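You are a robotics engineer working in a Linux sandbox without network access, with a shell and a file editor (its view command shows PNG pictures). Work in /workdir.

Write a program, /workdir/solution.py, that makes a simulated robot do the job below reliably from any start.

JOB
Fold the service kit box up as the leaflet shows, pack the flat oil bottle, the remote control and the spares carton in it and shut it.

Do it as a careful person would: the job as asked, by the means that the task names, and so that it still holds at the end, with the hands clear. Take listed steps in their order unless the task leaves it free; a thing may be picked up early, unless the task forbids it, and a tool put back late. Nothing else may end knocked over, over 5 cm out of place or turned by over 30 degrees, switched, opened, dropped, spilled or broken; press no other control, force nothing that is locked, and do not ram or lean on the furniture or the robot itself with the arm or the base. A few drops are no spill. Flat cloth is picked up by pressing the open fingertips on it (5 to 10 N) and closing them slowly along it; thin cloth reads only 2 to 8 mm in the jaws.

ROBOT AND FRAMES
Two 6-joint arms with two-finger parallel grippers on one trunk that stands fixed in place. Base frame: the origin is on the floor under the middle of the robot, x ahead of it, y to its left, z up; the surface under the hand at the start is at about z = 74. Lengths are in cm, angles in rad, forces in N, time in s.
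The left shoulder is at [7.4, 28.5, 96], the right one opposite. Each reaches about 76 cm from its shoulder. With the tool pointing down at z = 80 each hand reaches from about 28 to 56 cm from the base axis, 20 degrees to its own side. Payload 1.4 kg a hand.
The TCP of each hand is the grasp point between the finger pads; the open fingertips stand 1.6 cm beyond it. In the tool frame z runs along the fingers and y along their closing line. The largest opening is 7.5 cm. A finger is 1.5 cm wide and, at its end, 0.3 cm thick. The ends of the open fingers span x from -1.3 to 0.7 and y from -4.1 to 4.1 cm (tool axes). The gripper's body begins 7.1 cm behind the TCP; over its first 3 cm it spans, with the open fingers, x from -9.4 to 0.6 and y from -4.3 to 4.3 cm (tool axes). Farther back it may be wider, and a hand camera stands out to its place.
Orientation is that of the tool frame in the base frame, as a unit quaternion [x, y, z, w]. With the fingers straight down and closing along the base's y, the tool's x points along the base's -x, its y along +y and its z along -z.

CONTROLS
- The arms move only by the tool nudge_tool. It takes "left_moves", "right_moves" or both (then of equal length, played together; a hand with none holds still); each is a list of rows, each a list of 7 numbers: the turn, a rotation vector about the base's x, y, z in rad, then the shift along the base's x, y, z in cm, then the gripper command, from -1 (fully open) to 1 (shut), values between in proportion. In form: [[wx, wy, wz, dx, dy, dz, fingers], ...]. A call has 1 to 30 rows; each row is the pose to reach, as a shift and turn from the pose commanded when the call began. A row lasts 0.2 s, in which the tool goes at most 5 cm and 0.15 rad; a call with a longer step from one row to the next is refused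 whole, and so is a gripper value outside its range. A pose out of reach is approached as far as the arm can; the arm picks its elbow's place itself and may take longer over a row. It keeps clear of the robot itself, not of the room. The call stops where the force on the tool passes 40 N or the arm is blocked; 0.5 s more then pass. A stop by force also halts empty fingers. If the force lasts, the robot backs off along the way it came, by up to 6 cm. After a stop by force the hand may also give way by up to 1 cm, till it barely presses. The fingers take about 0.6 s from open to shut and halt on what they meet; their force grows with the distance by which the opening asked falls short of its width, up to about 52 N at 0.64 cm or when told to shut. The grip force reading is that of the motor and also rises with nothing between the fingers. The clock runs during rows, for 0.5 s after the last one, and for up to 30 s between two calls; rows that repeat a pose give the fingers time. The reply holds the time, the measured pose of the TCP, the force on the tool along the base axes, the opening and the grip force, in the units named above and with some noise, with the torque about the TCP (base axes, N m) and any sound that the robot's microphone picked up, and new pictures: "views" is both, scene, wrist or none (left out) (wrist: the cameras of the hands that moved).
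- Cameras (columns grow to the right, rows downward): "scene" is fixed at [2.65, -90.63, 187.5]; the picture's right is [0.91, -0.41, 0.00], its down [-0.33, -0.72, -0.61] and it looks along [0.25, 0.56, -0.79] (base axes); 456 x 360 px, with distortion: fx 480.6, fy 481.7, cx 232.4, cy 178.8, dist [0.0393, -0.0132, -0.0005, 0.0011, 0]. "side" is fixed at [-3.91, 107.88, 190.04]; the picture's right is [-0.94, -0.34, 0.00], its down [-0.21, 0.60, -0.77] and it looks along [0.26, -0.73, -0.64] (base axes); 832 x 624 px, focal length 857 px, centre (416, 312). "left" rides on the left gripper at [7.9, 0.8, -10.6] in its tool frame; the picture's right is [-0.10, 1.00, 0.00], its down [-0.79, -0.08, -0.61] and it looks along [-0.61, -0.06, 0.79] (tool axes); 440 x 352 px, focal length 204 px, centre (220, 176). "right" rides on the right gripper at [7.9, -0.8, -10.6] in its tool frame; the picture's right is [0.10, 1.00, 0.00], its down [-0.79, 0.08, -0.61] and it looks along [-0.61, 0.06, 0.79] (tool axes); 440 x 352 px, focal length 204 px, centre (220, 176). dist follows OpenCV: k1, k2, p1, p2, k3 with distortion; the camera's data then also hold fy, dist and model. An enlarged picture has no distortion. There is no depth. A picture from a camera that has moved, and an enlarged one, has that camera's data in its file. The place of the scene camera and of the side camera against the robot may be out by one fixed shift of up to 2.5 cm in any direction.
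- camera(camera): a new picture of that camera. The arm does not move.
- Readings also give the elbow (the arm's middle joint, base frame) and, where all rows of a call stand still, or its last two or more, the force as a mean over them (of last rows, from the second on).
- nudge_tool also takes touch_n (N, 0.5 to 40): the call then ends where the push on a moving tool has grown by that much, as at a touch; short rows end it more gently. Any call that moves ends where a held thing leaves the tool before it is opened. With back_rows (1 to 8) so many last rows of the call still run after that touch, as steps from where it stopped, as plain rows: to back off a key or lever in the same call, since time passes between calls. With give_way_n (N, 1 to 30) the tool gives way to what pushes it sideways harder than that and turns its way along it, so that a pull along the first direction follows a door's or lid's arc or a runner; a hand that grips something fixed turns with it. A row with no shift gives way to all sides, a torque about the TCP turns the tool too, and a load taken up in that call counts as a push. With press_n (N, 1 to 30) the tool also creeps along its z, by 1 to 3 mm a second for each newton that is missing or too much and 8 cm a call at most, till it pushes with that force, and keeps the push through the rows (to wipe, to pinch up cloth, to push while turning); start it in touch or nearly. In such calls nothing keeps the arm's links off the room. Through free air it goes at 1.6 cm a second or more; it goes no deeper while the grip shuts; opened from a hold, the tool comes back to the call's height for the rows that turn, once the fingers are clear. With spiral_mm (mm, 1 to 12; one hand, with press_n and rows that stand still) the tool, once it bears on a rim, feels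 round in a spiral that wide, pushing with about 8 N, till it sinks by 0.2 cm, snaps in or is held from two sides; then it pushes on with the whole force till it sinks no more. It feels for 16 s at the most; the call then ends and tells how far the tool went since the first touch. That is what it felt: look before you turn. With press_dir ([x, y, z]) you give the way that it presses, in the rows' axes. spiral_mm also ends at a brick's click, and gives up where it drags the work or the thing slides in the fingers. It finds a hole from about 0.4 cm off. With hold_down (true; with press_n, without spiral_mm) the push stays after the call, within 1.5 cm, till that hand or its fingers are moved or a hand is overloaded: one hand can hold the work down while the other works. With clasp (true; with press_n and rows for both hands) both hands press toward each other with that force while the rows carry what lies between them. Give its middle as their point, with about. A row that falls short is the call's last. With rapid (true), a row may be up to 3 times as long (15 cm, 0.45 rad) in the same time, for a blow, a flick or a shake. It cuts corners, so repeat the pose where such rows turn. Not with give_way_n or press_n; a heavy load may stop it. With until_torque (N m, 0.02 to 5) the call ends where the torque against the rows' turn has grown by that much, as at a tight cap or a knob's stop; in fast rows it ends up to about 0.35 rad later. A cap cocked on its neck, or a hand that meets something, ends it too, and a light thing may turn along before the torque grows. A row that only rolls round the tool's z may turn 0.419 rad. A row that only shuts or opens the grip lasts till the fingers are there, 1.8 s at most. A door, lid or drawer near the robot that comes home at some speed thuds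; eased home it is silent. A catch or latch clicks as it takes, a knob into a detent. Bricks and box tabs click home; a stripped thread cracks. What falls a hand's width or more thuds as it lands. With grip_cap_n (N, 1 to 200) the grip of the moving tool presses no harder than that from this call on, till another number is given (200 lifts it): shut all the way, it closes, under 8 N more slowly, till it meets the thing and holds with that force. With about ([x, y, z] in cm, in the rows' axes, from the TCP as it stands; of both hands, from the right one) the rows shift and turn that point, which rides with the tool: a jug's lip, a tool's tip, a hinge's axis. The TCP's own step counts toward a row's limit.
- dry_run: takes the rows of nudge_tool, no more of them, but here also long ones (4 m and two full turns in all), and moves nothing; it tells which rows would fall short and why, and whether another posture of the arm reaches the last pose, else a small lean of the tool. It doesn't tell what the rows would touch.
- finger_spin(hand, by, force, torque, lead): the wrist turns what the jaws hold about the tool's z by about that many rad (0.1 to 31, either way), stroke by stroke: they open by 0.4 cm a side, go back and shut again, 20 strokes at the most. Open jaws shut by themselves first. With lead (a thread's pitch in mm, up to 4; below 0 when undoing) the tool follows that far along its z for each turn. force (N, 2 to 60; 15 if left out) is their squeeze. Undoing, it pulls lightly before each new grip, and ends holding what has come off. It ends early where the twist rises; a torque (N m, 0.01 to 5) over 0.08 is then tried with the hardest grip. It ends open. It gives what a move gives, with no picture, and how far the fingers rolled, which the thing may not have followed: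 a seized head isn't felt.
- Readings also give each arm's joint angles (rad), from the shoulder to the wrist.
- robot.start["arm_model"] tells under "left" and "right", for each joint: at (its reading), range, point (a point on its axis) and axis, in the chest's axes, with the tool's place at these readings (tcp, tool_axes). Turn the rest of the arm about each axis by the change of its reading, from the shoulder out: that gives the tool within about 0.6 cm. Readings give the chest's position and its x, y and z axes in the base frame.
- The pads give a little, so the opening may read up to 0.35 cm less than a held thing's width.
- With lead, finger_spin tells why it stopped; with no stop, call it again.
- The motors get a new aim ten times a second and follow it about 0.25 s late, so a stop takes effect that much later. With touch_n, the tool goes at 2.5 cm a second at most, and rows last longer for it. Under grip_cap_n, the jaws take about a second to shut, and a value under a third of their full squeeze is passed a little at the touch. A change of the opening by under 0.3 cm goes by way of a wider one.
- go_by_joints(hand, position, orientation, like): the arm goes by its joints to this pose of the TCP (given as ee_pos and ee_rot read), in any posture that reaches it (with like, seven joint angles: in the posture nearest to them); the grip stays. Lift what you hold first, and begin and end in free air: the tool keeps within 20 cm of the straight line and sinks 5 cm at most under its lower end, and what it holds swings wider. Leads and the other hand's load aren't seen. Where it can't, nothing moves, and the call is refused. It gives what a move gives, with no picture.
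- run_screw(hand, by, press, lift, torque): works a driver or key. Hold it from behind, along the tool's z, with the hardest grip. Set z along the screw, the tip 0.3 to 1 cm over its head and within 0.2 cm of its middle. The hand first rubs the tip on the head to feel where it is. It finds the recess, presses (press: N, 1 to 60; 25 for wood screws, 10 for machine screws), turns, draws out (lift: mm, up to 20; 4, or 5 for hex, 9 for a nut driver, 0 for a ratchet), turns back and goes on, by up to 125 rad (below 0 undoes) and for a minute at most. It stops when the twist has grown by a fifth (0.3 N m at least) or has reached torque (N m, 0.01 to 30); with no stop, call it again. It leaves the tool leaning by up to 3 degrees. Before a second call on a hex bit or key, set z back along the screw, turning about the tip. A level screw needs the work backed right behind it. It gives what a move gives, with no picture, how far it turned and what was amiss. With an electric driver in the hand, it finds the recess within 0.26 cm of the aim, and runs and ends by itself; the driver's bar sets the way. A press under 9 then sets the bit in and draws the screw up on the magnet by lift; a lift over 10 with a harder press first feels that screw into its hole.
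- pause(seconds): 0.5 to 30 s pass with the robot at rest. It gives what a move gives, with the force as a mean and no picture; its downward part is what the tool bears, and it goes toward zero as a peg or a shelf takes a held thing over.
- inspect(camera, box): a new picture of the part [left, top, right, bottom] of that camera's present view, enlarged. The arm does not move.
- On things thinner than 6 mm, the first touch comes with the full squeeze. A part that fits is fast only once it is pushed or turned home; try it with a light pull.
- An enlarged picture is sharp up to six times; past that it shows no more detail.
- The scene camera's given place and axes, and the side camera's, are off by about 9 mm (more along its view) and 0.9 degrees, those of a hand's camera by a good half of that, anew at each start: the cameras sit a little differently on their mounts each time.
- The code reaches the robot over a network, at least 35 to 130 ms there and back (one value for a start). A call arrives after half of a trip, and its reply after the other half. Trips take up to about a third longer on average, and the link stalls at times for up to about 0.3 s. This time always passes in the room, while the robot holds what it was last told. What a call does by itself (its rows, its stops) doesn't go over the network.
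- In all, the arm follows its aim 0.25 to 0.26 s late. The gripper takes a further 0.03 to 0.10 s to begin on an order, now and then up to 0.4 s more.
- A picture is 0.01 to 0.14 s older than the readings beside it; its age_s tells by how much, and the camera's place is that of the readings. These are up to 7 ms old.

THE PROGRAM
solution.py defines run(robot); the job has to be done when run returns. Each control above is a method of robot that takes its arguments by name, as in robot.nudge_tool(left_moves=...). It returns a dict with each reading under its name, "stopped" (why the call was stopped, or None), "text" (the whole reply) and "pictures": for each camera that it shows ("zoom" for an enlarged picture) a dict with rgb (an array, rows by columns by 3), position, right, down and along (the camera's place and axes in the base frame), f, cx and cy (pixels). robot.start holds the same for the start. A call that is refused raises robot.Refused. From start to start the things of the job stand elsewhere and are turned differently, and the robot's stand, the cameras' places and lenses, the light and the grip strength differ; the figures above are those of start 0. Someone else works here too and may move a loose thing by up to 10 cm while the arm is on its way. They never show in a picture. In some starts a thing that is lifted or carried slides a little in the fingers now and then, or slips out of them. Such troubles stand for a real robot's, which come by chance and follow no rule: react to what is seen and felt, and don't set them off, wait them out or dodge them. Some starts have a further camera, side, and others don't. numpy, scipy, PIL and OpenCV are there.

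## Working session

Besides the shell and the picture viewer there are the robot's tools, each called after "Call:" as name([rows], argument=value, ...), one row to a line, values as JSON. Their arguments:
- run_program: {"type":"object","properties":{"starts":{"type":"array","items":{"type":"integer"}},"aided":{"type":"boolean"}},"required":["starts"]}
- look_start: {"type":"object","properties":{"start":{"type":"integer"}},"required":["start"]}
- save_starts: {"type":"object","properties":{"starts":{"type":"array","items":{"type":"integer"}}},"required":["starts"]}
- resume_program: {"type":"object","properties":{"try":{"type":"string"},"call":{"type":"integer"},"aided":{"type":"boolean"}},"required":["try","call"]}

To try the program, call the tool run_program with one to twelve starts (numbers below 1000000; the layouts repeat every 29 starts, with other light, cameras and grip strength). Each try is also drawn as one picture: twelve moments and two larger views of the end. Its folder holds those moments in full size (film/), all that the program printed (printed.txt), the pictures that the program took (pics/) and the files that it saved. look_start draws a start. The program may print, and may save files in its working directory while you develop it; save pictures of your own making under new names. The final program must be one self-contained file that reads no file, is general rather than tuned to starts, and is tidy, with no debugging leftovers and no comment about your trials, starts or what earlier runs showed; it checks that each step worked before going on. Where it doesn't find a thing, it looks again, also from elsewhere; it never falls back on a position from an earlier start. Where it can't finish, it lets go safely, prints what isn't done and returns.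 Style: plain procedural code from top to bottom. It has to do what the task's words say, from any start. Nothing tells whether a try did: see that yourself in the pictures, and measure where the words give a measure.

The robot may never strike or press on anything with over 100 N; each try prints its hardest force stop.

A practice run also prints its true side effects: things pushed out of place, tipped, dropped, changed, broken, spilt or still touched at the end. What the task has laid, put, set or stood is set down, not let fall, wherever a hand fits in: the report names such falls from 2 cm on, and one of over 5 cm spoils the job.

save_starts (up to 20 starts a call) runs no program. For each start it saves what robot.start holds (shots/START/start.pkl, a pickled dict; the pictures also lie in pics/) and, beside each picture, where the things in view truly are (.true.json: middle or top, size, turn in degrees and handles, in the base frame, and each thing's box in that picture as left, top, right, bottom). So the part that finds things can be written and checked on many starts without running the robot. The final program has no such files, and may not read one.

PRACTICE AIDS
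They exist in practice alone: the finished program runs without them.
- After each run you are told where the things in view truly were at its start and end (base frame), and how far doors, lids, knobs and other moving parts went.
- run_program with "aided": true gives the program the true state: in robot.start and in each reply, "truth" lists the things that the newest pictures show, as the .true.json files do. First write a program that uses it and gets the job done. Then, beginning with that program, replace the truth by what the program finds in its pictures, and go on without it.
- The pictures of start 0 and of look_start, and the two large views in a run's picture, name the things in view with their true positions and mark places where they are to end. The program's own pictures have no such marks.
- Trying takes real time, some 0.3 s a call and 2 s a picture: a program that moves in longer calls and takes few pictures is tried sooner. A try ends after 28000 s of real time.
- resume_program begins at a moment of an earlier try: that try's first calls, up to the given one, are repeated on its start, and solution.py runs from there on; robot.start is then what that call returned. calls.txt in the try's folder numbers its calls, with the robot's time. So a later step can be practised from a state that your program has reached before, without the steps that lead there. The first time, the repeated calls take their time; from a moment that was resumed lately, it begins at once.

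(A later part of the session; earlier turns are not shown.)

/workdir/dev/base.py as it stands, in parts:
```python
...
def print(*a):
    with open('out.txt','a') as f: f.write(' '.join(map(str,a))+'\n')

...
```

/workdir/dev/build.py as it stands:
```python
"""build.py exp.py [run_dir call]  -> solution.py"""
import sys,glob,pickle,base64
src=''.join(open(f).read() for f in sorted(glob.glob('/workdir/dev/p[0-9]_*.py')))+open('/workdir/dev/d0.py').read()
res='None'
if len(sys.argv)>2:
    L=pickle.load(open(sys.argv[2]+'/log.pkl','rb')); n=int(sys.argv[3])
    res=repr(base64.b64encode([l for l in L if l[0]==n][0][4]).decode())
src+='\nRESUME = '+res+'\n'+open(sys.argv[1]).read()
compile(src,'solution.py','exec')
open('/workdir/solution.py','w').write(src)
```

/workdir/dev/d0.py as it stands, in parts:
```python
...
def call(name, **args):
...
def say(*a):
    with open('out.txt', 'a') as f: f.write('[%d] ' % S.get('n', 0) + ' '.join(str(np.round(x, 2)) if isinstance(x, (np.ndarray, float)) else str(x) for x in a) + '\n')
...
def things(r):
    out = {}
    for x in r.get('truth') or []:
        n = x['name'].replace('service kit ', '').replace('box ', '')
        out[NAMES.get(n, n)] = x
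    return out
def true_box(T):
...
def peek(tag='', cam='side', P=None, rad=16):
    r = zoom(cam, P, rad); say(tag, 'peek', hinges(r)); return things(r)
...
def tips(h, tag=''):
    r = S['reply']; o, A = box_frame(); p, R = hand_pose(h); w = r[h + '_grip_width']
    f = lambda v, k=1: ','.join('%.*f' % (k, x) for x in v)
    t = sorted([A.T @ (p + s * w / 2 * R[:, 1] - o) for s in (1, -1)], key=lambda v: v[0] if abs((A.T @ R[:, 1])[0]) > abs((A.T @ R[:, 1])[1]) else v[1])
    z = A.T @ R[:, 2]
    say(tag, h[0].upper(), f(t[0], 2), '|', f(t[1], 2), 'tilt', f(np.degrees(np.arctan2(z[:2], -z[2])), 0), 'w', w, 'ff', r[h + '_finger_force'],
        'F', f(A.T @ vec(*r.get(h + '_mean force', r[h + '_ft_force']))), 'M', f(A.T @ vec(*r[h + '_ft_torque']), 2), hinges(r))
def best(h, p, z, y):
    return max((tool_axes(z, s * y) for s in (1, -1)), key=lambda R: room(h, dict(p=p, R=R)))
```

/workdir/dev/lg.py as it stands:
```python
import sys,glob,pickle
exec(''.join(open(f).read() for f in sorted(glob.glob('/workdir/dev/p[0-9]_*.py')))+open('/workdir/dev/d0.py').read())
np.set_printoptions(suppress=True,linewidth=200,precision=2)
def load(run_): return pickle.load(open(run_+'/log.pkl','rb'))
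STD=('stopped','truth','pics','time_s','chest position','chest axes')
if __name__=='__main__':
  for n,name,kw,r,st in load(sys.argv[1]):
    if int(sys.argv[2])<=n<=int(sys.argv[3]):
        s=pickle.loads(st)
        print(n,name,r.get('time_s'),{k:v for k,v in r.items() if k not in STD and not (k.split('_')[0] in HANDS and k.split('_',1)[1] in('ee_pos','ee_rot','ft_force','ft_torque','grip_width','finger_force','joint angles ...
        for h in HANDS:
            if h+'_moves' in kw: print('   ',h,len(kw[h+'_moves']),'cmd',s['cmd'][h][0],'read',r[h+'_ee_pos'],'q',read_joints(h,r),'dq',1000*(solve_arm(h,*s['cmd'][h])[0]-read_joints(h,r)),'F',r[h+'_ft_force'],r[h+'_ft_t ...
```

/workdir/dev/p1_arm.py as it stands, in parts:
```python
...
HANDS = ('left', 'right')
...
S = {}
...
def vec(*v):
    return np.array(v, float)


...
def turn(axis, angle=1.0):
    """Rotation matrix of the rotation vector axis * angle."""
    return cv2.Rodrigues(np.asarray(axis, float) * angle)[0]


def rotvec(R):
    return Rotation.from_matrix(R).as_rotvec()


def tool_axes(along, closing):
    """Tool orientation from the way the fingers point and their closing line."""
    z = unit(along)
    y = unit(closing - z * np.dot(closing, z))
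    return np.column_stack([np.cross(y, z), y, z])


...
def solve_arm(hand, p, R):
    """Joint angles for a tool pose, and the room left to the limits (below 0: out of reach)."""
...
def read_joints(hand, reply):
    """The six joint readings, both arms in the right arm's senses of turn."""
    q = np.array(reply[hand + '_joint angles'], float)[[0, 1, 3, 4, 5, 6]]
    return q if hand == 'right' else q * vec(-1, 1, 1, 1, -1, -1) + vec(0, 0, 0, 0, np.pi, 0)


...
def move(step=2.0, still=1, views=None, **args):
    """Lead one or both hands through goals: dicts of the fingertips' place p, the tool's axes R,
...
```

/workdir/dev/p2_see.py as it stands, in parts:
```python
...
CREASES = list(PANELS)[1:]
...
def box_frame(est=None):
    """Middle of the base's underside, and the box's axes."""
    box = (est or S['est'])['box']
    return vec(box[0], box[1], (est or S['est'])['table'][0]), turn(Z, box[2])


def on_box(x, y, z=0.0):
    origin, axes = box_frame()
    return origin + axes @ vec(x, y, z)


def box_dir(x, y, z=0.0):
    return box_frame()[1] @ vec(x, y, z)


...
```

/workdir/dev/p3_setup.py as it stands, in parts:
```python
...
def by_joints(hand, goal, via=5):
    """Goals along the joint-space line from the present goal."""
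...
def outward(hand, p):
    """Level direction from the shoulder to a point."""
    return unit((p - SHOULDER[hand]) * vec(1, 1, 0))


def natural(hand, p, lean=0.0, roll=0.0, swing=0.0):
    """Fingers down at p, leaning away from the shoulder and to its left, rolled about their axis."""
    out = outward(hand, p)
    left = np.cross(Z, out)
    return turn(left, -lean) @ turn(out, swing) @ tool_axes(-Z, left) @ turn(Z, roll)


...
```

```bash
cd /workdir; cat >> dev/d0.py <<'EOF'
def sync(r=None):
    T = things(r or S['reply'])
    if 'box' in T:
        b = true_box(T); S['est']['box'] = S['gauge'] + b
    for n in CREASES:
        if n in T: S['est'][n] = vec(np.radians(T[n]['now']))
def deg(n): return float(np.degrees(S['est'][n][0]))
EOF
python - <<'EOF'
import sys; sys.path.insert(0,'dev')
from lg import *
L=load('runs/019_start16'); 
for l in L[:8]:
    T=things(l[3])
    if 'box' in T: print(l[0],true_box(T)*[1,1,57.3],[k for k in T])
print(T['side-'])
EOF
cat > dev/e13.py <<'EOF'
def main(robot):
    h='right'; s=-1; y=-2
    S['gauge']=vec(50.07-49.7,-14.47+14.3,0.0936-np.radians(5.4))
    sync(call('camera',camera='right')); say(S['est']['box'])
    def face(phi,sg,a,d=.5,**k):
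        T=box_frame()[1]@turn(Y,-s*np.radians(a-90))
        return dict(p=on_box(s*10.15,y,.15)+T@vec(0,0,d),R=T@turn(X,np.radians(phi))@tool_axes(-Z,sg*X),e=0,**k)
    def pose(phi,sg,a,w,d,z=.3,**k):
        T=box_frame()[1]@turn(Y,-s*np.radians(a))
        return dict(p=on_box(s*(10.15-d),y,z)+T@vec(s*w/2,0,0),R=T@turn(X,np.radians(phi))@tool_axes(-Z,sg*X),e=-s*sg*w/2,**k)
    phi,sg=20,1
    F=lambda *a,**k: face(phi,sg,*a,**k); G=lambda *a,**k: pose(phi,sg,*a,**k)
    move(step=2,right=F(52,9,w=5.5),grip_cap_n=30); move(step=1,right=F(52,2.9),views='wrist'); tips(h)
    move(step=.5,right=[F(52,2.2,w=3.5),F(52,1.5,w=1.8),F(52,1.1,w=0)],views='wrist',still=2); tips(h)
    for a in (70,90,110,122):
        move(step=.5,right=F(a,1.0,f=-2*Z),views='wrist',still=2); tips(h,a)
    move(step=.5,right=F(112,1.0,f=-2*Z),views='wrist',still=2); tips(h,112)
    move(step=.5,right=F(75,1.0,f=-2*Z),views='wrist',still=2); tips(h,75)
    move(right=[dict(w=3,f=0*Z),F(75,6)],views='wrist',still=2); tips(h,'open'); sync()
    d=5.1; L=4.82; phi=25
    move(step=1,right=[dict(G(3,7.5,d,6),w=7.5),dict(G(3,7.5,d,1))],views='wrist',grip_cap_n=40); tips(h)
    move(step=.4,right=[G(3,7.5,d),dict(f=-28*Z)],views='wrist',still=2); tips(h)
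    def arc(th,r=3.2):
        th=np.radians(th); v=vec(d+r*np.cos(th),r*np.sin(th)); w=np.linalg.norm(v)
        return G(np.degrees(np.arctan2(v[1],v[0])),w,d,w=w) if 0 else dict(G(np.degrees(np.arctan2(v[1],v[0])),w,d),w=w)
    move(step=.4,right=dict(G(10,6.3,d),w=6.3),views='wrist',still=2); tips(h)
    for th,r in ((95,2.4),(115,2.6),(135,2.7),(155,2.9),(172,3.2)):
        move(step=.4,right=arc(th,r),views='wrist',still=2); tips(h,th)
    move(step=.5,right=[dict(f=0*Z),G(10,7.5,d,7)|dict(w=7.5)],views='wrist',still=2); tips(h)
    peek(); call('pause',seconds=15); peek()
EOF
python dev/build.py dev/e13.py runs/019_start16 37
```

```text
13 [ 49.7  -14.3    5.32] ['box', 'flat oil bottle', 'inside', 'remote control', 'spares carton', 'side-', 'ear-', 'rear-', 'front', 'top', 'back', 'inner', 'wing-', 'red lead', 'side+', 'ear+']
14 [ 49.7  -14.3    5.32] ['box', 'flat oil bottle', 'inside', 'remote control', 'spares carton', 'side-', 'ear-', 'rear-', 'front', 'top', 'back', 'inner', 'wing-', 'red lead', 'side+', 'lid']
15 [ 49.7  -14.3    5.32] ['box', 'flat oil bottle', 'inside', 'remote control', 'spares carton', 'side-', 'ear-', 'rear-', 'front', 'top', 'back', 'inner', 'wing-', 'red lead', 'side+', 'lid']
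16 [ 49.7  -14.3    5.32] ['box', 'flat oil bottle', 'inside', 'remote control', 'spares carton', 'side-', 'ear-', 'rear-', 'front', 'top', 'back', 'inner', 'wing-', 'red lead', 'side+', 'ear+']
17 [ 49.7  -14.3    5.32] ['box', 'flat oil bottle', 'inside', 'remote control', 'spares carton', 'side-', 'ear-', 'rear-', 'front', 'top', 'back', 'inner', 'wing-', 'red lead', 'side+', 'ear+']
18 [ 49.7  -14.3    5.32] ['box', 'flat oil bottle', 'inside', 'remote control', 'spares carton', 'side-', 'ear-', 'rear-', 'front', 'top', 'back', 'inner', 'wing-', 'side+', 'red lead', 'ear+']
19 [ 49.6  -14.3    5.49] ['box', 'flat oil bottle', 'inside', 'remote control', 'spares carton', 'side-', 'ear-', 'rear-', 'front', 'top', 'back', 'inner', 'wing-', 'side+', 'red lead', 'ear+']
20 [ 49.6  -14.3    5.48] ['box', 'flat oil bottle', 'inside', 'remote control', 'spares carton', 'side-', 'ear-', 'rear-', 'front', 'top', 'back', 'inner', 'wing-', 'side+', 'red lead', 'ear+']
{'name': 'service kit box left side', 'centre': [37.1, -15.5, 74.2], 'moves': 'turns', 'axis': [-0.09, 1.0, 0.0], 'pivot': [39.5, -15.2, 74.1], 'now': 0.1, 'shut_open': [90.0, 0.0]}
```

Call:
resume_program(try="019_start16", call=37, aided=true)

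```text
start 16: the program ran to its end; ended at 151 s after 15 calls; force stops 2, the hardest at 40 N; side effects: kit box is still touched; kit box left side is still touched; picture: runs/020_start16/film.png
truly, at the start (base frame, cm): service kit box middle [49.7, -14.3, 74.1], turned 5.0 degrees; flat oil bottle middle [41.7, -41.0, 75.0], turned 180.0 degrees; service kit box inside top [49.7, -14.1, 74.3], turned 5.0 degrees; remote control middle [53.2, -39.0, 74.8], turned 79.0 degrees; spares carton middle [49.3, 28.2, 75.0], turned -173.0 degrees; service kit box left lid wing middle [36.2, 5.5, 74.1], turned to 0.0 degrees (shut 90.0, open 0.0); service kit box left back ear middle [36.2, -5.0, 74.1], turned to 0.0 degrees (shut 90.0, open 0.0); service kit box left side middle [37.2, -15.5, 74.1], turned to 0.0 degrees (shut 90.0, open 0.0); service kit box lid middle [47.7, 6.3, 74.1], turned to 0.0 degrees (shut 90.0, open 0.0); service kit box back wall middle [48.7, -3.7, 74.1], turned to -0.0 degrees (shut 90.0, open 0.0); service kit box lid flap middle [46.8, 15.8, 74.1], turned to 0.0 degrees (shut 90.0, open 0.0); service kit box left front ear middle [38.2, -26.2, 74.1], turned to -0.0 degrees (shut 90.0, open 0.0); service kit box right lid wing middle [59.2, 7.7, 74.1], turned to 0.0 degrees (shut 90.0, open 0.0); service kit box right back ear middle [61.2, -2.6, 74.1], turned to 0.0 degrees (shut 90.0, open 0.0); service kit box front wall middle [50.7, -24.8, 74.1], turned to -0.0 degrees (shut 90.0, open 0.0); service kit box wall top middle [50.9, -27.5, 74.1], turned to -0.0 degrees (shut 90.0, open 0.0)
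truly, at the end (base frame, cm): service kit box middle [52.3, -13.4, 74.1], turned 7.0 degrees; flat oil bottle middle [41.7, -41.0, 75.0], turned 180.0 degrees; service kit box inside top [52.3, -13.3, 74.3], turned 7.0 degrees; remote control middle [53.2, -39.0, 74.8], turned 79.0 degrees; spares carton middle [49.3, 28.2, 75.0], turned -173.0 degrees; service kit box left side middle [41.8, -14.7, 76.5], turned to 79.5 degrees (shut 90.0, open 0.0); service kit box left front ear middle [43.1, -25.4, 76.5], turned to 0.0 degrees (shut 90.0, open 0.0); service kit box front wall middle [53.6, -23.9, 74.2], turned to 0.3 degrees (shut 90.0, open 0.0); service kit box left back ear middle [40.5, -4.3, 76.5], turned to 0.0 degrees (shut 90.0, open 0.0); service kit box wall top middle [54.0, -26.7, 74.2], turned to -0.0 degrees (shut 90.0, open 0.0); service kit box back wall middle [51.0, -2.9, 74.1], turned to 0.0 degrees (shut 90.0, open 0.0); service kit box inner wall middle [54.3, -29.3, 74.2], turned to -0.0 degrees (shut 90.0, open 0.0); service kit box right side middle [64.8, -11.9, 74.2], turned to 0.1 degrees (shut 90.0, open 0.0); service kit box right front ear middle [66.1, -22.6, 74.2], turned to 0.1 degrees (shut 90.0, open 0.0); service kit box left lid wing middle [38.3, 5.9, 74.2], turned to 0.0 degrees (shut 90.0, open 0.0); red lead middle [36.0, 41.7, 74.3]
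truly, parts that move: service kit box left lid wing turns from 90 (shut) to 0 (open) degrees: 0 at the start, 0 to 0 on the way, 0 at the end; service kit box left back ear turns from 90 (shut) to 0 (open) degrees: 0 at the start, 0 to 0 on the way, 0 at the end; service kit box left side turns from 90 (shut) to 0 (open) degrees: 0 at the start, 0 to 117.3 on the way, 79.5 at the end; service kit box lid turns from 90 (shut) to 0 (open) degrees: 0 at the start, -0.1 to 0 on the way, -0 at the end; service kit box back wall turns from 90 (shut) to 0 (open) degrees: -0 at the start, -0.1 to 0.1 on the way, 0 at the end; service kit box lid flap turns from 90 (shut) to 0 (open) degrees: 0 at the start, 0 to 0 on the way, 0 at the end; service kit box left front ear turns from 90 (shut) to 0 (open) degrees: -0 at the start, -0 to -0 on the way, 0 at the end; service kit box right lid wing turns from 90 (shut) to 0 (open) degrees: 0 at the start, 0 to 0 on the way, 0 at the end
```

```bash
cd /workdir; cat runs/020_start16/out.txt
```

```text
[38] [ 50.57 -14.27   0.11]
[40]  R -13.97,-2.02,0.60 | -9.61,-2.02,4.01 tilt 38,24 w 5.54 ff 0.0 F 0.1,-0.4,0.0 M 0.02,-0.01,0.08 side-=32 box [50.2, -14.1, 74.2] 6.0 t0
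[41] STOP stopped in row 6 (right hand): the force on the tool passed its limit at 40 N (the readings are from after the
[41]  R -12.19,-2.02,0.46 | -10.19,-2.04,2.02 tilt 38,25 w 2.54 ff 0.1 F 1.1,0.2,0.0 M -0.03,0.05,0.01 side-=32 box [50.6, -14.0, 74.2] 7.0 t0
[42] 70 R -9.49,-1.94,1.72 | -9.29,-1.94,1.80 tilt 23,21 w 0.22 ff 55.0 F -1.6,-0.4,4.9 M -0.03,-0.14,-0.09 side-=66 box [51.7, -13.8, 74.1] 6.0 t0
[43] 90 R -9.07,-1.92,1.95 | -8.83,-1.92,1.96 tilt 3,20 w 0.24 ff 28.5 F -1.6,-0.3,6.0 M -0.29,-0.19,-0.06 side-=86 box [51.7, -13.8, 74.2] 6.0 t0
[44] 110 R -8.52,-1.92,2.04 | -8.29,-1.92,1.97 tilt -16,21 w 0.24 ff 28.4 F -0.3,-0.1,6.6 M -0.19,-0.19,0.07 side-=105
[45] 122 R -8.26,-1.89,2.04 | -8.05,-1.89,1.92 tilt -28,23 w 0.24 ff 29.0 F -0.3,-0.9,6.1 M -0.20,-0.16,0.07 side-=117 box [51.6, -13.8, 74.1] 6.0 t0
[46] 112 R -8.67,-1.80,1.98 | -8.44,-1.80,1.90 tilt -19,22 w 0.24 ff 28.1 F 3.1,-1.6,5.2 M -0.12,-0.12,-0.01 side-=108 box [51.5, -13.8, 74.1] 6.0 t0
[47] 75 R -9.56,-1.84,1.82 | -9.33,-1.84,1.89 tilt 17,21 w 0.24 ff 28.5 F 1.7,-0.2,3.1 M 0.05,-0.09,-0.06 side-=72 box [51.4, -13.8, 74.1] 6.0 t0
[48] open R -13.31,-1.77,5.62 | -10.37,-1.77,6.42 tilt 15,21 w 3.04 ff 0.0 F 1.4,0.0,-0.7 M 0.01,-0.02,0.01 side-=60
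[49]  R -12.71,-1.98,1.34 | -5.26,-1.98,0.95 tilt -3,25 w 7.46 ff 0.1 F -0.0,0.7,0.2 M -0.02,0.01,-0.01 side-=60 box [51.5, -13.8, 74.1] 6.0 t0
[50]  R -12.86,-2.05,0.68 | -5.44,-2.07,0.21 tilt -4,25 w 7.44 ff 0.1 F -1.4,-0.6,31.1 M -0.03,-1.23,-0.07 side-=60 box [51.5, -13.7, 74.1] 6.0 t0
[51] STOP stopped in row 2 (right hand): the force on the tool passed its limit at 40 N (the readings are from after the
[51]  R -12.79,-1.52,1.12 | -5.86,-1.48,0.75 tilt -3,27 w 6.94 ff 0.1 F 0.4,0.3,2.5 M 0.04,-0.06,0.04 side-=60 box [51.6, -13.6, 74.1] 6.0 t0
[52] 95 R -11.06,-1.92,3.64 | -6.30,-1.87,0.87 tilt -30,27 w 5.5 ff 0.6 F -3.3,0.3,4.7 M 0.04,-0.03,-0.01 side-=80 box [52.3, -13.4, 74.1] 7.0 t0
[52] Traceback (most recent call last):
  File "solution.py", line 629, in run
    main(robot)
    ~~~~^^^^^^^
  File "solution.py", line 679, in main
    move(step=.4,right=arc(th,r),views='wrist',still=2); tips(h,th)
    ~~~~^^^^^^^^^^^^^^^^^^^^^^^^^^^^^^^^^^^^^^^^^^^^^^^
  File "solution.py", line 184, in move
    raise Trouble('the %s hand cannot reach %s' % (h, np.round(goal['p'], 1)))
<run_path>.Trouble: the right hand cannot reach [ 45.  -16.7  75.6]
```

```bash
cd /workdir; cat > dev/e14.py <<'EOF'
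def main(robot):
    h='right'; s=-1; y=-2
    def face(phi,sg,a,d=.5,**k):
        T=box_frame()[1]@turn(Y,-s*np.radians(a-90))
        return dict(p=on_box(s*10.15,y,.15)+T@vec(0,0,d),R=T@turn(X,np.radians(phi))@tool_axes(-Z,sg*X),e=0,**k)
    F=lambda *a,**k: face(20,1,*a,**k)
    call('pause',seconds=25)
    move(step=.5,right=F(75,1.0,f=-2*Z),views='wrist',still=2); tips(h,75)
    move(right=[dict(w=3,f=0*Z),F(75,6)],views='wrist',still=2); tips(h,'open'); sync()
    y=1
    R=best(h,on_box(-16,y,0),box_dir(.6,0,-1),box_dir(1,0))
    move(step=2,right=dict(p=on_box(-17,y,7),R=R,w=0)); move(step=2,right=dict(p=on_box(-15,y,2.8)))
    p=on_box(4,3,3); out=outward('left',p); RL=natural('left',p,.6)
    move(step=4,left=by_joints('left',dict(p=p+8*Z,R=RL,w=7))); move(left=dict(p=p))
    move(left=[dict(p=on_box(4,3,.6)),dict(f=-16*Z)],still=2); tips('left')
    def arc(th,F=5,r=3.3):
        a=np.radians(th); n=box_dir(np.sin(a),0,np.cos(a))
        return dict(p=on_box(-10.15-r*np.cos(a),y,.15+r*np.sin(a))-.35*n,f=F*n)
    move(step=.7,right=arc(60,1),views='wrist'); tips(h)
    for th in (80,100,120,140,155,170):
        move(step=.5,right=arc(th),views='wrist',still=2); tips(h,th)
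    move(step=.5,right=arc(180,10),views='wrist',still=2); tips(h,180)
    move(step=.7,right=[arc(150,2),arc(120,0),arc(90,0),arc(60,0)],views='wrist',still=2); tips(h)
    call('pause',seconds=10); peek()
EOF
python dev/build.py dev/e14.py runs/020_start16 45
```

```text
(no output)
```

Call:
resume_program(try="020_start16", call=45, aided=true)

```text
start 16: the program ran to its end; ended at 167 s after 3 calls; force stops 1, the hardest at 40 N; side effects: none; picture: runs/021_start16/film.png
truly, at the start (base frame, cm): service kit box middle [49.7, -14.3, 74.1], turned 5.0 degrees; flat oil bottle middle [41.7, -41.0, 75.0], turned 180.0 degrees; service kit box inside top [49.7, -14.1, 74.3], turned 5.0 degrees; remote control middle [53.2, -39.0, 74.8], turned 79.0 degrees; spares carton middle [49.3, 28.2, 75.0], turned -173.0 degrees; service kit box left lid wing middle [36.2, 5.5, 74.1], turned to 0.0 degrees (shut 90.0, open 0.0); service kit box left back ear middle [36.2, -5.0, 74.1], turned to 0.0 degrees (shut 90.0, open 0.0); service kit box left side middle [37.2, -15.5, 74.1], turned to 0.0 degrees (shut 90.0, open 0.0); service kit box lid middle [47.7, 6.3, 74.1], turned to 0.0 degrees (shut 90.0, open 0.0); service kit box back wall middle [48.7, -3.7, 74.1], turned to -0.0 degrees (shut 90.0, open 0.0); service kit box lid flap middle [46.8, 15.8, 74.1], turned to 0.0 degrees (shut 90.0, open 0.0); service kit box left front ear middle [38.2, -26.2, 74.1], turned to -0.0 degrees (shut 90.0, open 0.0); service kit box right lid wing middle [59.2, 7.7, 74.1], turned to 0.0 degrees (shut 90.0, open 0.0); service kit box right back ear middle [61.2, -2.6, 74.1], turned to 0.0 degrees (shut 90.0, open 0.0); service kit box front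 wall middle [50.7, -24.8, 74.1], turned to -0.0 degrees (shut 90.0, open 0.0); service kit box wall top middle [50.9, -27.5, 74.1], turned to -0.0 degrees (shut 90.0, open 0.0)
truly, at the end (base frame, cm): service kit box middle [51.2, -13.8, 74.1], turned 6.0 degrees; flat oil bottle middle [41.7, -41.0, 75.0], turned 180.0 degrees; service kit box inside top [51.2, -13.6, 74.3], turned 6.0 degrees; remote control middle [53.2, -39.0, 74.8], turned 79.0 degrees; spares carton middle [49.3, 28.2, 75.0], turned -173.0 degrees; service kit box left side middle [40.3, -14.9, 76.4], turned to 69.5 degrees (shut 90.0, open 0.0); service kit box left front ear middle [41.4, -25.6, 76.4], turned to 0.0 degrees (shut 90.0, open 0.0); service kit box left back ear middle [39.1, -4.5, 76.4], turned to 0.0 degrees (shut 90.0, open 0.0); service kit box front wall middle [52.3, -24.3, 74.2], turned to 0.4 degrees (shut 90.0, open 0.0); service kit box wall top middle [52.6, -27.0, 74.2], turned to -0.0 degrees (shut 90.0, open 0.0); service kit box back wall middle [50.1, -3.2, 74.2], turned to 0.0 degrees (shut 90.0, open 0.0); service kit box inner wall middle [52.9, -29.7, 74.2], turned to -0.0 degrees (shut 90.0, open 0.0); red lead middle [36.0, 41.7, 74.3]; service kit box left lid wing middle [37.5, 5.8, 74.2], turned to 0.0 degrees (shut 90.0, open 0.0); service kit box right side middle [63.7, -12.4, 74.2], turned to 0.1 degrees (shut 90.0, open 0.0); service kit box lid middle [49.0, 6.8, 74.2], turned to -0.0 degrees (shut 90.0, open 0.0)
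truly, parts that move: service kit box left lid wing turns from 90 (shut) to 0 (open) degrees: 0 at the start, 0 to 0 on the way, 0 at the end; service kit box left back ear turns from 90 (shut) to 0 (open) degrees: 0 at the start, 0 to 0 on the way, 0 at the end; service kit box left side turns from 90 (shut) to 0 (open) degrees: 0 at the start, 0 to 117.7 on the way, 69.5 at the end; service kit box lid turns from 90 (shut) to 0 (open) degrees: 0 at the start, 0 to 0 on the way, -0 at the end; service kit box back wall turns from 90 (shut) to 0 (open) degrees: -0 at the start, -0.1 to -0 on the way, 0 at the end; service kit box lid flap turns from 90 (shut) to 0 (open) degrees: 0 at the start, 0 to 0 on the way, 0 at the end; service kit box left front ear turns from 90 (shut) to 0 (open) degrees: -0 at the start, -0 to -0 on the way, 0 at the end; service kit box right lid wing turns from 90 (shut) to 0 (open) degrees: 0 at the start, 0 to 0 on the way, 0 at the end
```

```bash
cd /workdir; cat runs/021_start16/out.txt
```

```text
[47] 75 R -9.81,-1.83,1.77 | -9.58,-1.83,1.84 tilt 17,21 w 0.24 ff 28.3 F 0.9,-0.5,3.9 M -0.04,-0.06,-0.08 side-=73 box [51.2, -13.8, 74.1] 6.0 t0
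[48] open R -13.27,-1.79,5.61 | -10.34,-1.78,6.40 tilt 15,21 w 3.04 ff 0.0 F 1.2,0.4,-0.8 M 0.02,-0.00,-0.02 side-=70
[48] Traceback (most recent call last):
  File "solution.py", line 629, in run
    main(robot)
    ~~~~^^^^^^^
  File "solution.py", line 663, in main
    move(step=2,right=dict(p=on_box(-17,y,7),R=R,w=0)); move(step=2,right=dict(p=on_box(-15,y,2.8)))
    ~~~~^^^^^^^^^^^^^^^^^^^^^^^^^^^^^^^^^^^^^^^^^^^^^^
  File "solution.py", line 184, in move
    raise Trouble('the %s hand cannot reach %s' % (h, np.round(goal['p'], 1)))
<run_path>.Trouble: the right hand cannot reach [ 38.4 -17.1  80.2]
```

```bash
cd /workdir; python - <<'EOF'
s=open('dev/e14.py').read()
s=s.replace("    call('pause',seconds=25)\n","    call('pause',seconds=30);call('pause',seconds=30);call('pause',seconds=20)\n")
s=s.replace("tips(h,'open'); sync()","tips(h,'open'); sync()\n    call('pause',seconds=20); say(things(call('camera',camera=h))['side-']['now'])")
s=s.replace("move(step=2,right=dict(p=on_box(-17,y,7),R=R,w=0));","move(step=2,right=dict(p=S['goal'][h]['p']+5*Z)); move(step=3,right=by_joints(h,dict(p=on_box(-17,y,9),R=R,w=0)));")
s=s.replace("R=best(h,on_box(-16,y,0),box_dir(.6,0,-1),box_dir(1,0))","R=face(0,1,60)['R']")
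open('dev/e14.py','w').write(s)
EOF
python dev/build.py dev/e14.py runs/020_start16 45
```

```text
(no output)
```

Call:
resume_program(try="020_start16", call=45, aided=true)

```text
start 16: the program ran to its end; ended at 249 s after 10 calls; force stops 0; side effects: none; picture: runs/022_start16/film.png
truly, at the start (base frame, cm): service kit box middle [49.7, -14.3, 74.1], turned 5.0 degrees; flat oil bottle middle [41.7, -41.0, 75.0], turned 180.0 degrees; service kit box inside top [49.7, -14.1, 74.3], turned 5.0 degrees; remote control middle [53.2, -39.0, 74.8], turned 79.0 degrees; spares carton middle [49.3, 28.2, 75.0], turned -173.0 degrees; service kit box left lid wing middle [36.2, 5.5, 74.1], turned to 0.0 degrees (shut 90.0, open 0.0); service kit box left back ear middle [36.2, -5.0, 74.1], turned to 0.0 degrees (shut 90.0, open 0.0); service kit box left side middle [37.2, -15.5, 74.1], turned to 0.0 degrees (shut 90.0, open 0.0); service kit box lid middle [47.7, 6.3, 74.1], turned to 0.0 degrees (shut 90.0, open 0.0); service kit box back wall middle [48.7, -3.7, 74.1], turned to -0.0 degrees (shut 90.0, open 0.0); service kit box lid flap middle [46.8, 15.8, 74.1], turned to 0.0 degrees (shut 90.0, open 0.0); service kit box left front ear middle [38.2, -26.2, 74.1], turned to -0.0 degrees (shut 90.0, open 0.0); service kit box right lid wing middle [59.2, 7.7, 74.1], turned to 0.0 degrees (shut 90.0, open 0.0); service kit box right back ear middle [61.2, -2.6, 74.1], turned to 0.0 degrees (shut 90.0, open 0.0); service kit box front wall middle [50.7, -24.8, 74.1], turned to -0.0 degrees (shut 90.0, open 0.0); service kit box wall top middle [50.9, -27.5, 74.1], turned to -0.0 degrees (shut 90.0, open 0.0)
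truly, at the end (base frame, cm): service kit box middle [51.3, -13.7, 74.1], turned 6.0 degrees; flat oil bottle middle [41.7, -41.0, 75.0], turned 180.0 degrees; service kit box inside top [51.3, -13.6, 74.3], turned 6.0 degrees; remote control middle [53.2, -39.0, 74.8], turned 79.0 degrees; spares carton middle [49.3, 28.2, 75.0], turned -173.0 degrees; service kit box left side middle [40.4, -14.9, 76.4], turned to 69.8 degrees (shut 90.0, open 0.0); service kit box left back ear middle [39.3, -4.4, 76.4], turned to 0.0 degrees (shut 90.0, open 0.0); service kit box left front ear middle [41.6, -25.6, 76.4], turned to 0.0 degrees (shut 90.0, open 0.0); service kit box back wall middle [50.2, -3.2, 74.2], turned to 0.0 degrees (shut 90.0, open 0.0); service kit box front wall middle [52.5, -24.3, 74.2], turned to 0.3 degrees (shut 90.0, open 0.0); service kit box left lid wing middle [37.7, 5.9, 74.2], turned to 0.0 degrees (shut 90.0, open 0.0); service kit box wall top middle [52.7, -27.0, 74.2], turned to -0.0 degrees (shut 90.0, open 0.0); service kit box inner wall middle [53.0, -29.7, 74.2], turned to -0.0 degrees (shut 90.0, open 0.0); red lead middle [36.0, 41.7, 74.3]; service kit box lid middle [49.2, 6.8, 74.2], turned to -0.0 degrees (shut 90.0, open 0.0); service kit box right side middle [63.8, -12.4, 74.2], turned to 0.1 degrees (shut 90.0, open 0.0)
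truly, parts that move: service kit box left lid wing turns from 90 (shut) to 0 (open) degrees: 0 at the start, 0 to 0 on the way, 0 at the end; service kit box left back ear turns from 90 (shut) to 0 (open) degrees: 0 at the start, 0 to 0 on the way, 0 at the end; service kit box left side turns from 90 (shut) to 0 (open) degrees: 0 at the start, 0 to 118.2 on the way, 69.8 at the end; service kit box lid turns from 90 (shut) to 0 (open) degrees: 0 at the start, 0 to 0 on the way, -0 at the end; service kit box back wall turns from 90 (shut) to 0 (open) degrees: -0 at the start, -0 to -0 on the way, 0 at the end; service kit box lid flap turns from 90 (shut) to 0 (open) degrees: 0 at the start, 0 to 0 on the way, 0 at the end; service kit box left front ear turns from 90 (shut) to 0 (open) degrees: -0 at the start, -0 to -0 on the way, 0 at the end; service kit box right lid wing turns from 90 (shut) to 0 (open) degrees: 0 at the start, 0 to 0 on the way, 0 at the end
```

```bash
cd /workdir; cat runs/022_start16/out.txt
```

```text
[49] 75 R -9.62,-1.82,1.80 | -9.39,-1.82,1.87 tilt 17,21 w 0.24 ff 28.9 F 1.1,0.3,3.8 M -0.15,-0.08,-0.12 side-=72 box [51.3, -13.7, 74.1] 6.0 t0
[50] open R -13.33,-1.85,5.54 | -10.39,-1.85,6.32 tilt 15,21 w 3.04 ff 0.0 F 1.2,0.1,-0.9 M -0.02,0.01,0.00 side-=70
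[52] 69.8
[55] Traceback (most recent call last):
  File "solution.py", line 629, in run
    main(robot)
    ~~~~^^^^^^^
  File "solution.py", line 666, in main
    move(step=4,left=by_joints('left',dict(p=p+8*Z,R=RL,w=7))); move(left=dict(p=p))
    ~~~~^^^^^^^^^^^^^^^^^^^^^^^^^^^^^^^^^^^^^^^^^^^^^^^^^^^^^^
  File "solution.py", line 184, in move
    raise Trouble('the %s hand cannot reach %s' % (h, np.round(goal['p'], 1)))
<run_path>.Trouble: the left hand cannot reach [54.6 -9.9 84.9]
```

```bash
cd /workdir; cat > dev/e15.py <<'EOF'
def main(robot):
    h='right'; s=-1; y=1
    p=on_box(1,5,3); RL=natural('left',p,.75)
    move(step=4,left=by_joints('left',dict(p=p+3*Z,R=RL,w=7))); move(left=dict(p=p))
    move(left=[dict(p=on_box(1,5,.6)),dict(f=-14*Z)],still=2); tips('left')
    def arc(th,F=5,r=3.3):
        a=np.radians(th); n=box_dir(np.sin(a),0,np.cos(a))
        return dict(p=on_box(-10.15-r*np.cos(a),y,.15+r*np.sin(a))-.35*n,f=F*n)
    move(step=.7,right=arc(68,1),views='wrist'); tips(h)
    for th in (90,110,130,145,160,172):
        move(step=.5,right=arc(th),views='wrist',still=2); tips(h,th)
    move(step=.5,right=arc(180,10),views='wrist',still=2); tips(h,180)
    call('pause',seconds=10)
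    move(step=.7,right=[arc(150,2),arc(120,0),arc(90,0),arc(60,0)],views='wrist',still=2); tips(h)
    peek()
EOF
python dev/build.py dev/e15.py runs/022_start16 55; tail -2 runs/022_start16/calls.txt
```

```text
54 247.1 s nudge_tool
55 248.7 s nudge_tool
```

Call:
resume_program(try="022_start16", call=55, aided=true)

```text
start 16: the program ran to its end; ended at 284 s after 14 calls; force stops 0; side effects: kit box is still touched; picture: runs/023_start16/film.png
truly, at the start (base frame, cm): service kit box middle [49.7, -14.3, 74.1], turned 5.0 degrees; flat oil bottle middle [41.7, -41.0, 75.0], turned 180.0 degrees; service kit box inside top [49.7, -14.1, 74.3], turned 5.0 degrees; remote control middle [53.2, -39.0, 74.8], turned 79.0 degrees; spares carton middle [49.3, 28.2, 75.0], turned -173.0 degrees; service kit box left lid wing middle [36.2, 5.5, 74.1], turned to 0.0 degrees (shut 90.0, open 0.0); service kit box left back ear middle [36.2, -5.0, 74.1], turned to 0.0 degrees (shut 90.0, open 0.0); service kit box left side middle [37.2, -15.5, 74.1], turned to 0.0 degrees (shut 90.0, open 0.0); service kit box lid middle [47.7, 6.3, 74.1], turned to 0.0 degrees (shut 90.0, open 0.0); service kit box back wall middle [48.7, -3.7, 74.1], turned to -0.0 degrees (shut 90.0, open 0.0); service kit box lid flap middle [46.8, 15.8, 74.1], turned to 0.0 degrees (shut 90.0, open 0.0); service kit box left front ear middle [38.2, -26.2, 74.1], turned to -0.0 degrees (shut 90.0, open 0.0); service kit box right lid wing middle [59.2, 7.7, 74.1], turned to 0.0 degrees (shut 90.0, open 0.0); service kit box right back ear middle [61.2, -2.6, 74.1], turned to 0.0 degrees (shut 90.0, open 0.0); service kit box front wall middle [50.7, -24.8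, 74.1], turned to -0.0 degrees (shut 90.0, open 0.0); service kit box wall top middle [50.9, -27.5, 74.1], turned to -0.0 degrees (shut 90.0, open 0.0)
truly, at the end (base frame, cm): service kit box middle [53.6, -13.6, 74.1], turned 7.0 degrees; flat oil bottle middle [41.7, -41.0, 75.0], turned 180.0 degrees; service kit box inside top [53.6, -13.4, 74.3], turned 7.0 degrees; remote control middle [53.2, -39.0, 74.8], turned 79.0 degrees; spares carton middle [49.3, 28.2, 75.0], turned -173.0 degrees; service kit box left side middle [42.2, -15.0, 76.1], turned to 55.8 degrees (shut 90.0, open 0.0); service kit box back wall middle [52.3, -3.1, 74.1], turned to 0.0 degrees (shut 90.0, open 0.0); service kit box left back ear middle [40.9, -4.6, 76.1], turned to 0.0 degrees (shut 90.0, open 0.0); service kit box left front ear middle [43.6, -25.7, 76.1], turned to 0.0 degrees (shut 90.0, open 0.0); service kit box lid middle [51.0, 6.9, 74.1], turned to -0.0 degrees (shut 90.0, open 0.0); service kit box right back ear middle [64.7, -1.6, 74.2], turned to 0.2 degrees (shut 90.0, open 0.0); service kit box right side middle [66.1, -12.0, 74.2], turned to 0.3 degrees (shut 90.0, open 0.0); service kit box front wall middle [55.0, -24.1, 74.2], turned to 0.1 degrees (shut 90.0, open 0.0); service kit box left lid wing middle [39.5, 5.7, 74.2], turned to 0.0 degrees (shut 90.0, open 0.0); service kit box wall top middle [55.3, -26.8, 74.2], turned to -0.0 degrees (shut 90.0, open 0.0); service kit box right lid wing middle [62.4, 8.7, 74.2], turned to 0.2 degrees (shut 90.0, open 0.0)
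truly, parts that move: service kit box left lid wing turns from 90 (shut) to 0 (open) degrees: 0 at the start, 0 to 0 on the way, 0 at the end; service kit box left back ear turns from 90 (shut) to 0 (open) degrees: 0 at the start, 0 to 0 on the way, 0 at the end; service kit box left side turns from 90 (shut) to 0 (open) degrees: 0 at the start, 0 to 118.2 on the way, 55.8 at the end; service kit box lid turns from 90 (shut) to 0 (open) degrees: 0 at the start, -0.1 to 0 on the way, -0 at the end; service kit box back wall turns from 90 (shut) to 0 (open) degrees: -0 at the start, -0 to 0.1 on the way, 0 at the end; service kit box lid flap turns from 90 (shut) to 0 (open) degrees: 0 at the start, 0 to 0 on the way, 0 at the end; service kit box left front ear turns from 90 (shut) to 0 (open) degrees: -0 at the start, -0 to -0 on the way, 0 at the end; service kit box right lid wing turns from 90 (shut) to 0 (open) degrees: 0 at the start, 0 to 0.2 on the way, 0.2 at the end
```

```bash
cd /workdir; cat runs/023_start16/out.txt
```

```text
[58] STOP stopped in row 8 (left hand): the arm was blocked (hand on something outside); the commanded pose is now the m
[58]  L -1.58,2.42,0.91 | 3.44,7.34,0.93 tilt 33,-34 w 7.04 ff 0.0 F -1.5,1.8,17.4 M -0.03,0.02,-0.02 side-=70 box [51.4, -13.8, 74.1] 6.0 t0
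[59]  R -11.43,1.13,3.45 | -11.43,1.13,3.45 tilt 31,-0 w 0.0 ff 2.2 F -1.9,0.7,0.9 M -0.01,0.00,-0.01 side-=72
[60] 90 R -7.81,1.07,5.43 | -7.81,1.07,5.43 tilt 36,-0 w 0.0 ff 2.3 F -0.8,-0.1,0.0 M 0.00,0.04,0.00 side-=70 box [53.8, -13.4, 74.1] 8.0 t0
[61] 110 R -7.02,0.95,5.05 | -7.02,0.95,5.05 tilt 35,-1 w 0.0 ff 3.0 F -1.3,0.0,0.3 M -0.00,-0.01,-0.04 side-=70
[62] 130 R -7.11,0.56,3.43 | -7.11,0.56,3.43 tilt 33,-2 w 0.0 ff 2.7 F -0.8,0.0,0.3 M 0.00,0.03,-0.03 side-=70
[63] 145 R -7.38,0.42,2.12 | -7.38,0.42,2.12 tilt 31,-2 w 0.0 ff 1.9 F -1.4,0.2,1.2 M -0.02,-0.04,-0.03 side-=61
[64] 160 R -7.74,0.35,0.84 | -7.74,0.35,0.84 tilt 29,-2 w 0.0 ff 1.9 F -0.7,0.3,1.4 M -0.02,-0.05,-0.02 side-=47
[65] 172 R -7.45,0.42,0.51 | -7.45,0.42,0.51 tilt 29,-2 w 0.0 ff 2.0 F -2.0,-0.4,6.3 M -0.10,0.02,0.01 side-=46
[66] 180 R -7.31,0.43,0.52 | -7.31,0.43,0.52 tilt 29,-2 w 0.0 ff 2.8 F -5.0,-1.7,17.1 M -0.09,-0.03,-0.03 side-=45
[68]  R -12.59,0.98,2.82 | -12.59,0.98,2.82 tilt 30,-0 w 0.0 ff 2.2 F 0.9,-0.4,-0.2 M 0.00,0.04,0.03 side-=56 box [53.6, -13.6, 74.1] 7.0 t0
[69]  peek side-=56
```

```bash
cd /workdir; python dev/lg.py runs/023_start16 57 59 | cut -c1-600; python - <<'EOF'
import sys; sys.path.insert(0,'dev')
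from lg import *
L=load('runs/023_start16')
for l in L:
    if l[0]==58: print(l[3]['stopped']); print(np.array(l[2]['left_moves']))
EOF
```

```text
57 nudge_tool 253.9 {"left joints allow a turn about the tool's z of": [2.094, -2.094], 'stops so far': '1, the hardest at 40 N'}
    left 3 cmd [50.52 -8.   77.11] read [50.99, -8.27, 77.98] q [-0.71  0.98  1.33  0.09  1.53 -0.04] dq [-1.54  6.81 15.14 -8.02  2.94 12.43] F [-0.2, -0.9, 0.7] [0.0, 0.04, -0.02]
58 nudge_tool 256.6 {"left joints allow a turn about the tool's z of": [2.094, -2.094], 'stops so far': '2, the hardest at 40 N', 'stopped in row 8 (left hand)': 'the arm was blocked (hand on something outside); the commanded pose is now the measured one'}
    left 8 cmd [42.68 -1.3  65.58] read [50.85, -8.18, 75.95] q [-0.72  1.02  1.35  0.03  1.53 -0.03] dq [  0.46 125.17  75.94 201.13   8.4    4.97] F [-0.1, -0.6, 0.1] [-0.03, 0.02, -0.02]
59 nudge_tool 258.5 {"right joints allow a turn about the tool's z of": [0.175, -2.269], 'stops so far': '2, the hardest at 40 N'}
    right 6 cmd [ 39.74 -13.8   78.35] read [39.06, -13.9, 78.34] q [ 0.39  0.35  2.48 -0.19  1.69  1.83] dq [-10.76  17.07 -18.94  -4.87  -8.75  -8.64] F [-2.0, 0.5, 0.9] [-0.01, 0.0, -0.01]
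stopped in row 8 (left hand): the arm was blocked (hand on something outside); the commanded pose is now the measured one
[[  0.     0.     0.    -0.02   0.02  -1.2   -0.87]
 [  0.     0.     0.    -0.04   0.04  -2.39  -0.87]
 [  0.06   0.08  -0.    -1.87   1.6   -5.06  -0.87]
 [  0.13   0.15  -0.    -3.79   3.23  -7.47  -0.87]
 [  0.19   0.22  -0.    -5.79   4.94  -9.62  -0.87]
 [  0.25   0.29  -0.    -7.84   6.69 -11.52  -0.87]
 [  0.25   0.29  -0.    -7.84   6.69 -11.52  -0.87]
 [  0.25   0.29  -0.    -7.84   6.69 -11.52  -0.87]]
```

```bash
cd /workdir; python - <<'EOF'
import sys,glob; sys.path.insert(0,'dev')
from lg import *
out=[]
for d in sorted(glob.glob('runs/0[12]*')):
  try: L=load(d)
  except: continue
  for n,name,kw,r,st in L:
    s=pickle.loads(st)
    for h in HANDS:
        if h+'_moves' in kw:
            e=np.linalg.norm(s['cmd'][h][0]-r[h+'_ee_pos']); a=np.linalg.norm(rotvec(s['cmd'][h][1]@Rotation.from_quat(r[h+'_ee_rot']).as_matrix().T))
            dq=solve_arm(h,*s['cmd'][h])[0]-read_joints(h,r)
            out.append((round(e,1),round(a,2),np.abs(dq).max().round(2),d[5:8],n,h,bool(r['stopped'])))
for o in sorted(out,reverse=True)[:12]: print(o)
for o in sorted(out,key=lambda o:-o[2])[:4]: print(o)
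EOF
```

```text
(np.float64(14.9), np.float64(0.4), np.float64(0.2), '023', 58, 'left', True)
(np.float64(12.1), np.float64(0.42), np.float64(0.35), '020', 50, 'right', False)
(np.float64(11.5), np.float64(0.49), np.float64(0.39), '020', 51, 'right', True)
(np.float64(11.1), np.float64(0.31), np.float64(0.37), '019', 34, 'right', False)
(np.float64(10.6), np.float64(0.28), np.float64(0.34), '019', 27, 'right', False)
(np.float64(9.9), np.float64(0.29), np.float64(0.34), '019', 35, 'right', False)
(np.float64(9.8), np.float64(0.28), np.float64(0.34), '019', 28, 'right', False)
(np.float64(9.6), np.float64(0.25), np.float64(0.27), '019', 21, 'right', False)
(np.float64(9.4), np.float64(0.27), np.float64(0.32), '019', 29, 'right', False)
(np.float64(9.4), np.float64(0.26), np.float64(0.31), '019', 36, 'right', False)
(np.float64(9.1), np.float64(0.25), np.float64(0.28), '019', 22, 'right', False)
(np.float64(9.1), np.float64(0.23), np.float64(0.11), '015', 34, 'left', False)
(np.float64(11.5), np.float64(0.49), np.float64(0.39), '020', 51, 'right', True)
(np.float64(11.1), np.float64(0.31), np.float64(0.37), '019', 34, 'right', False)
(np.float64(12.1), np.float64(0.42), np.float64(0.35), '020', 50, 'right', False)
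(np.float64(10.6), np.float64(0.28), np.float64(0.34), '019', 27, 'right', False)
```

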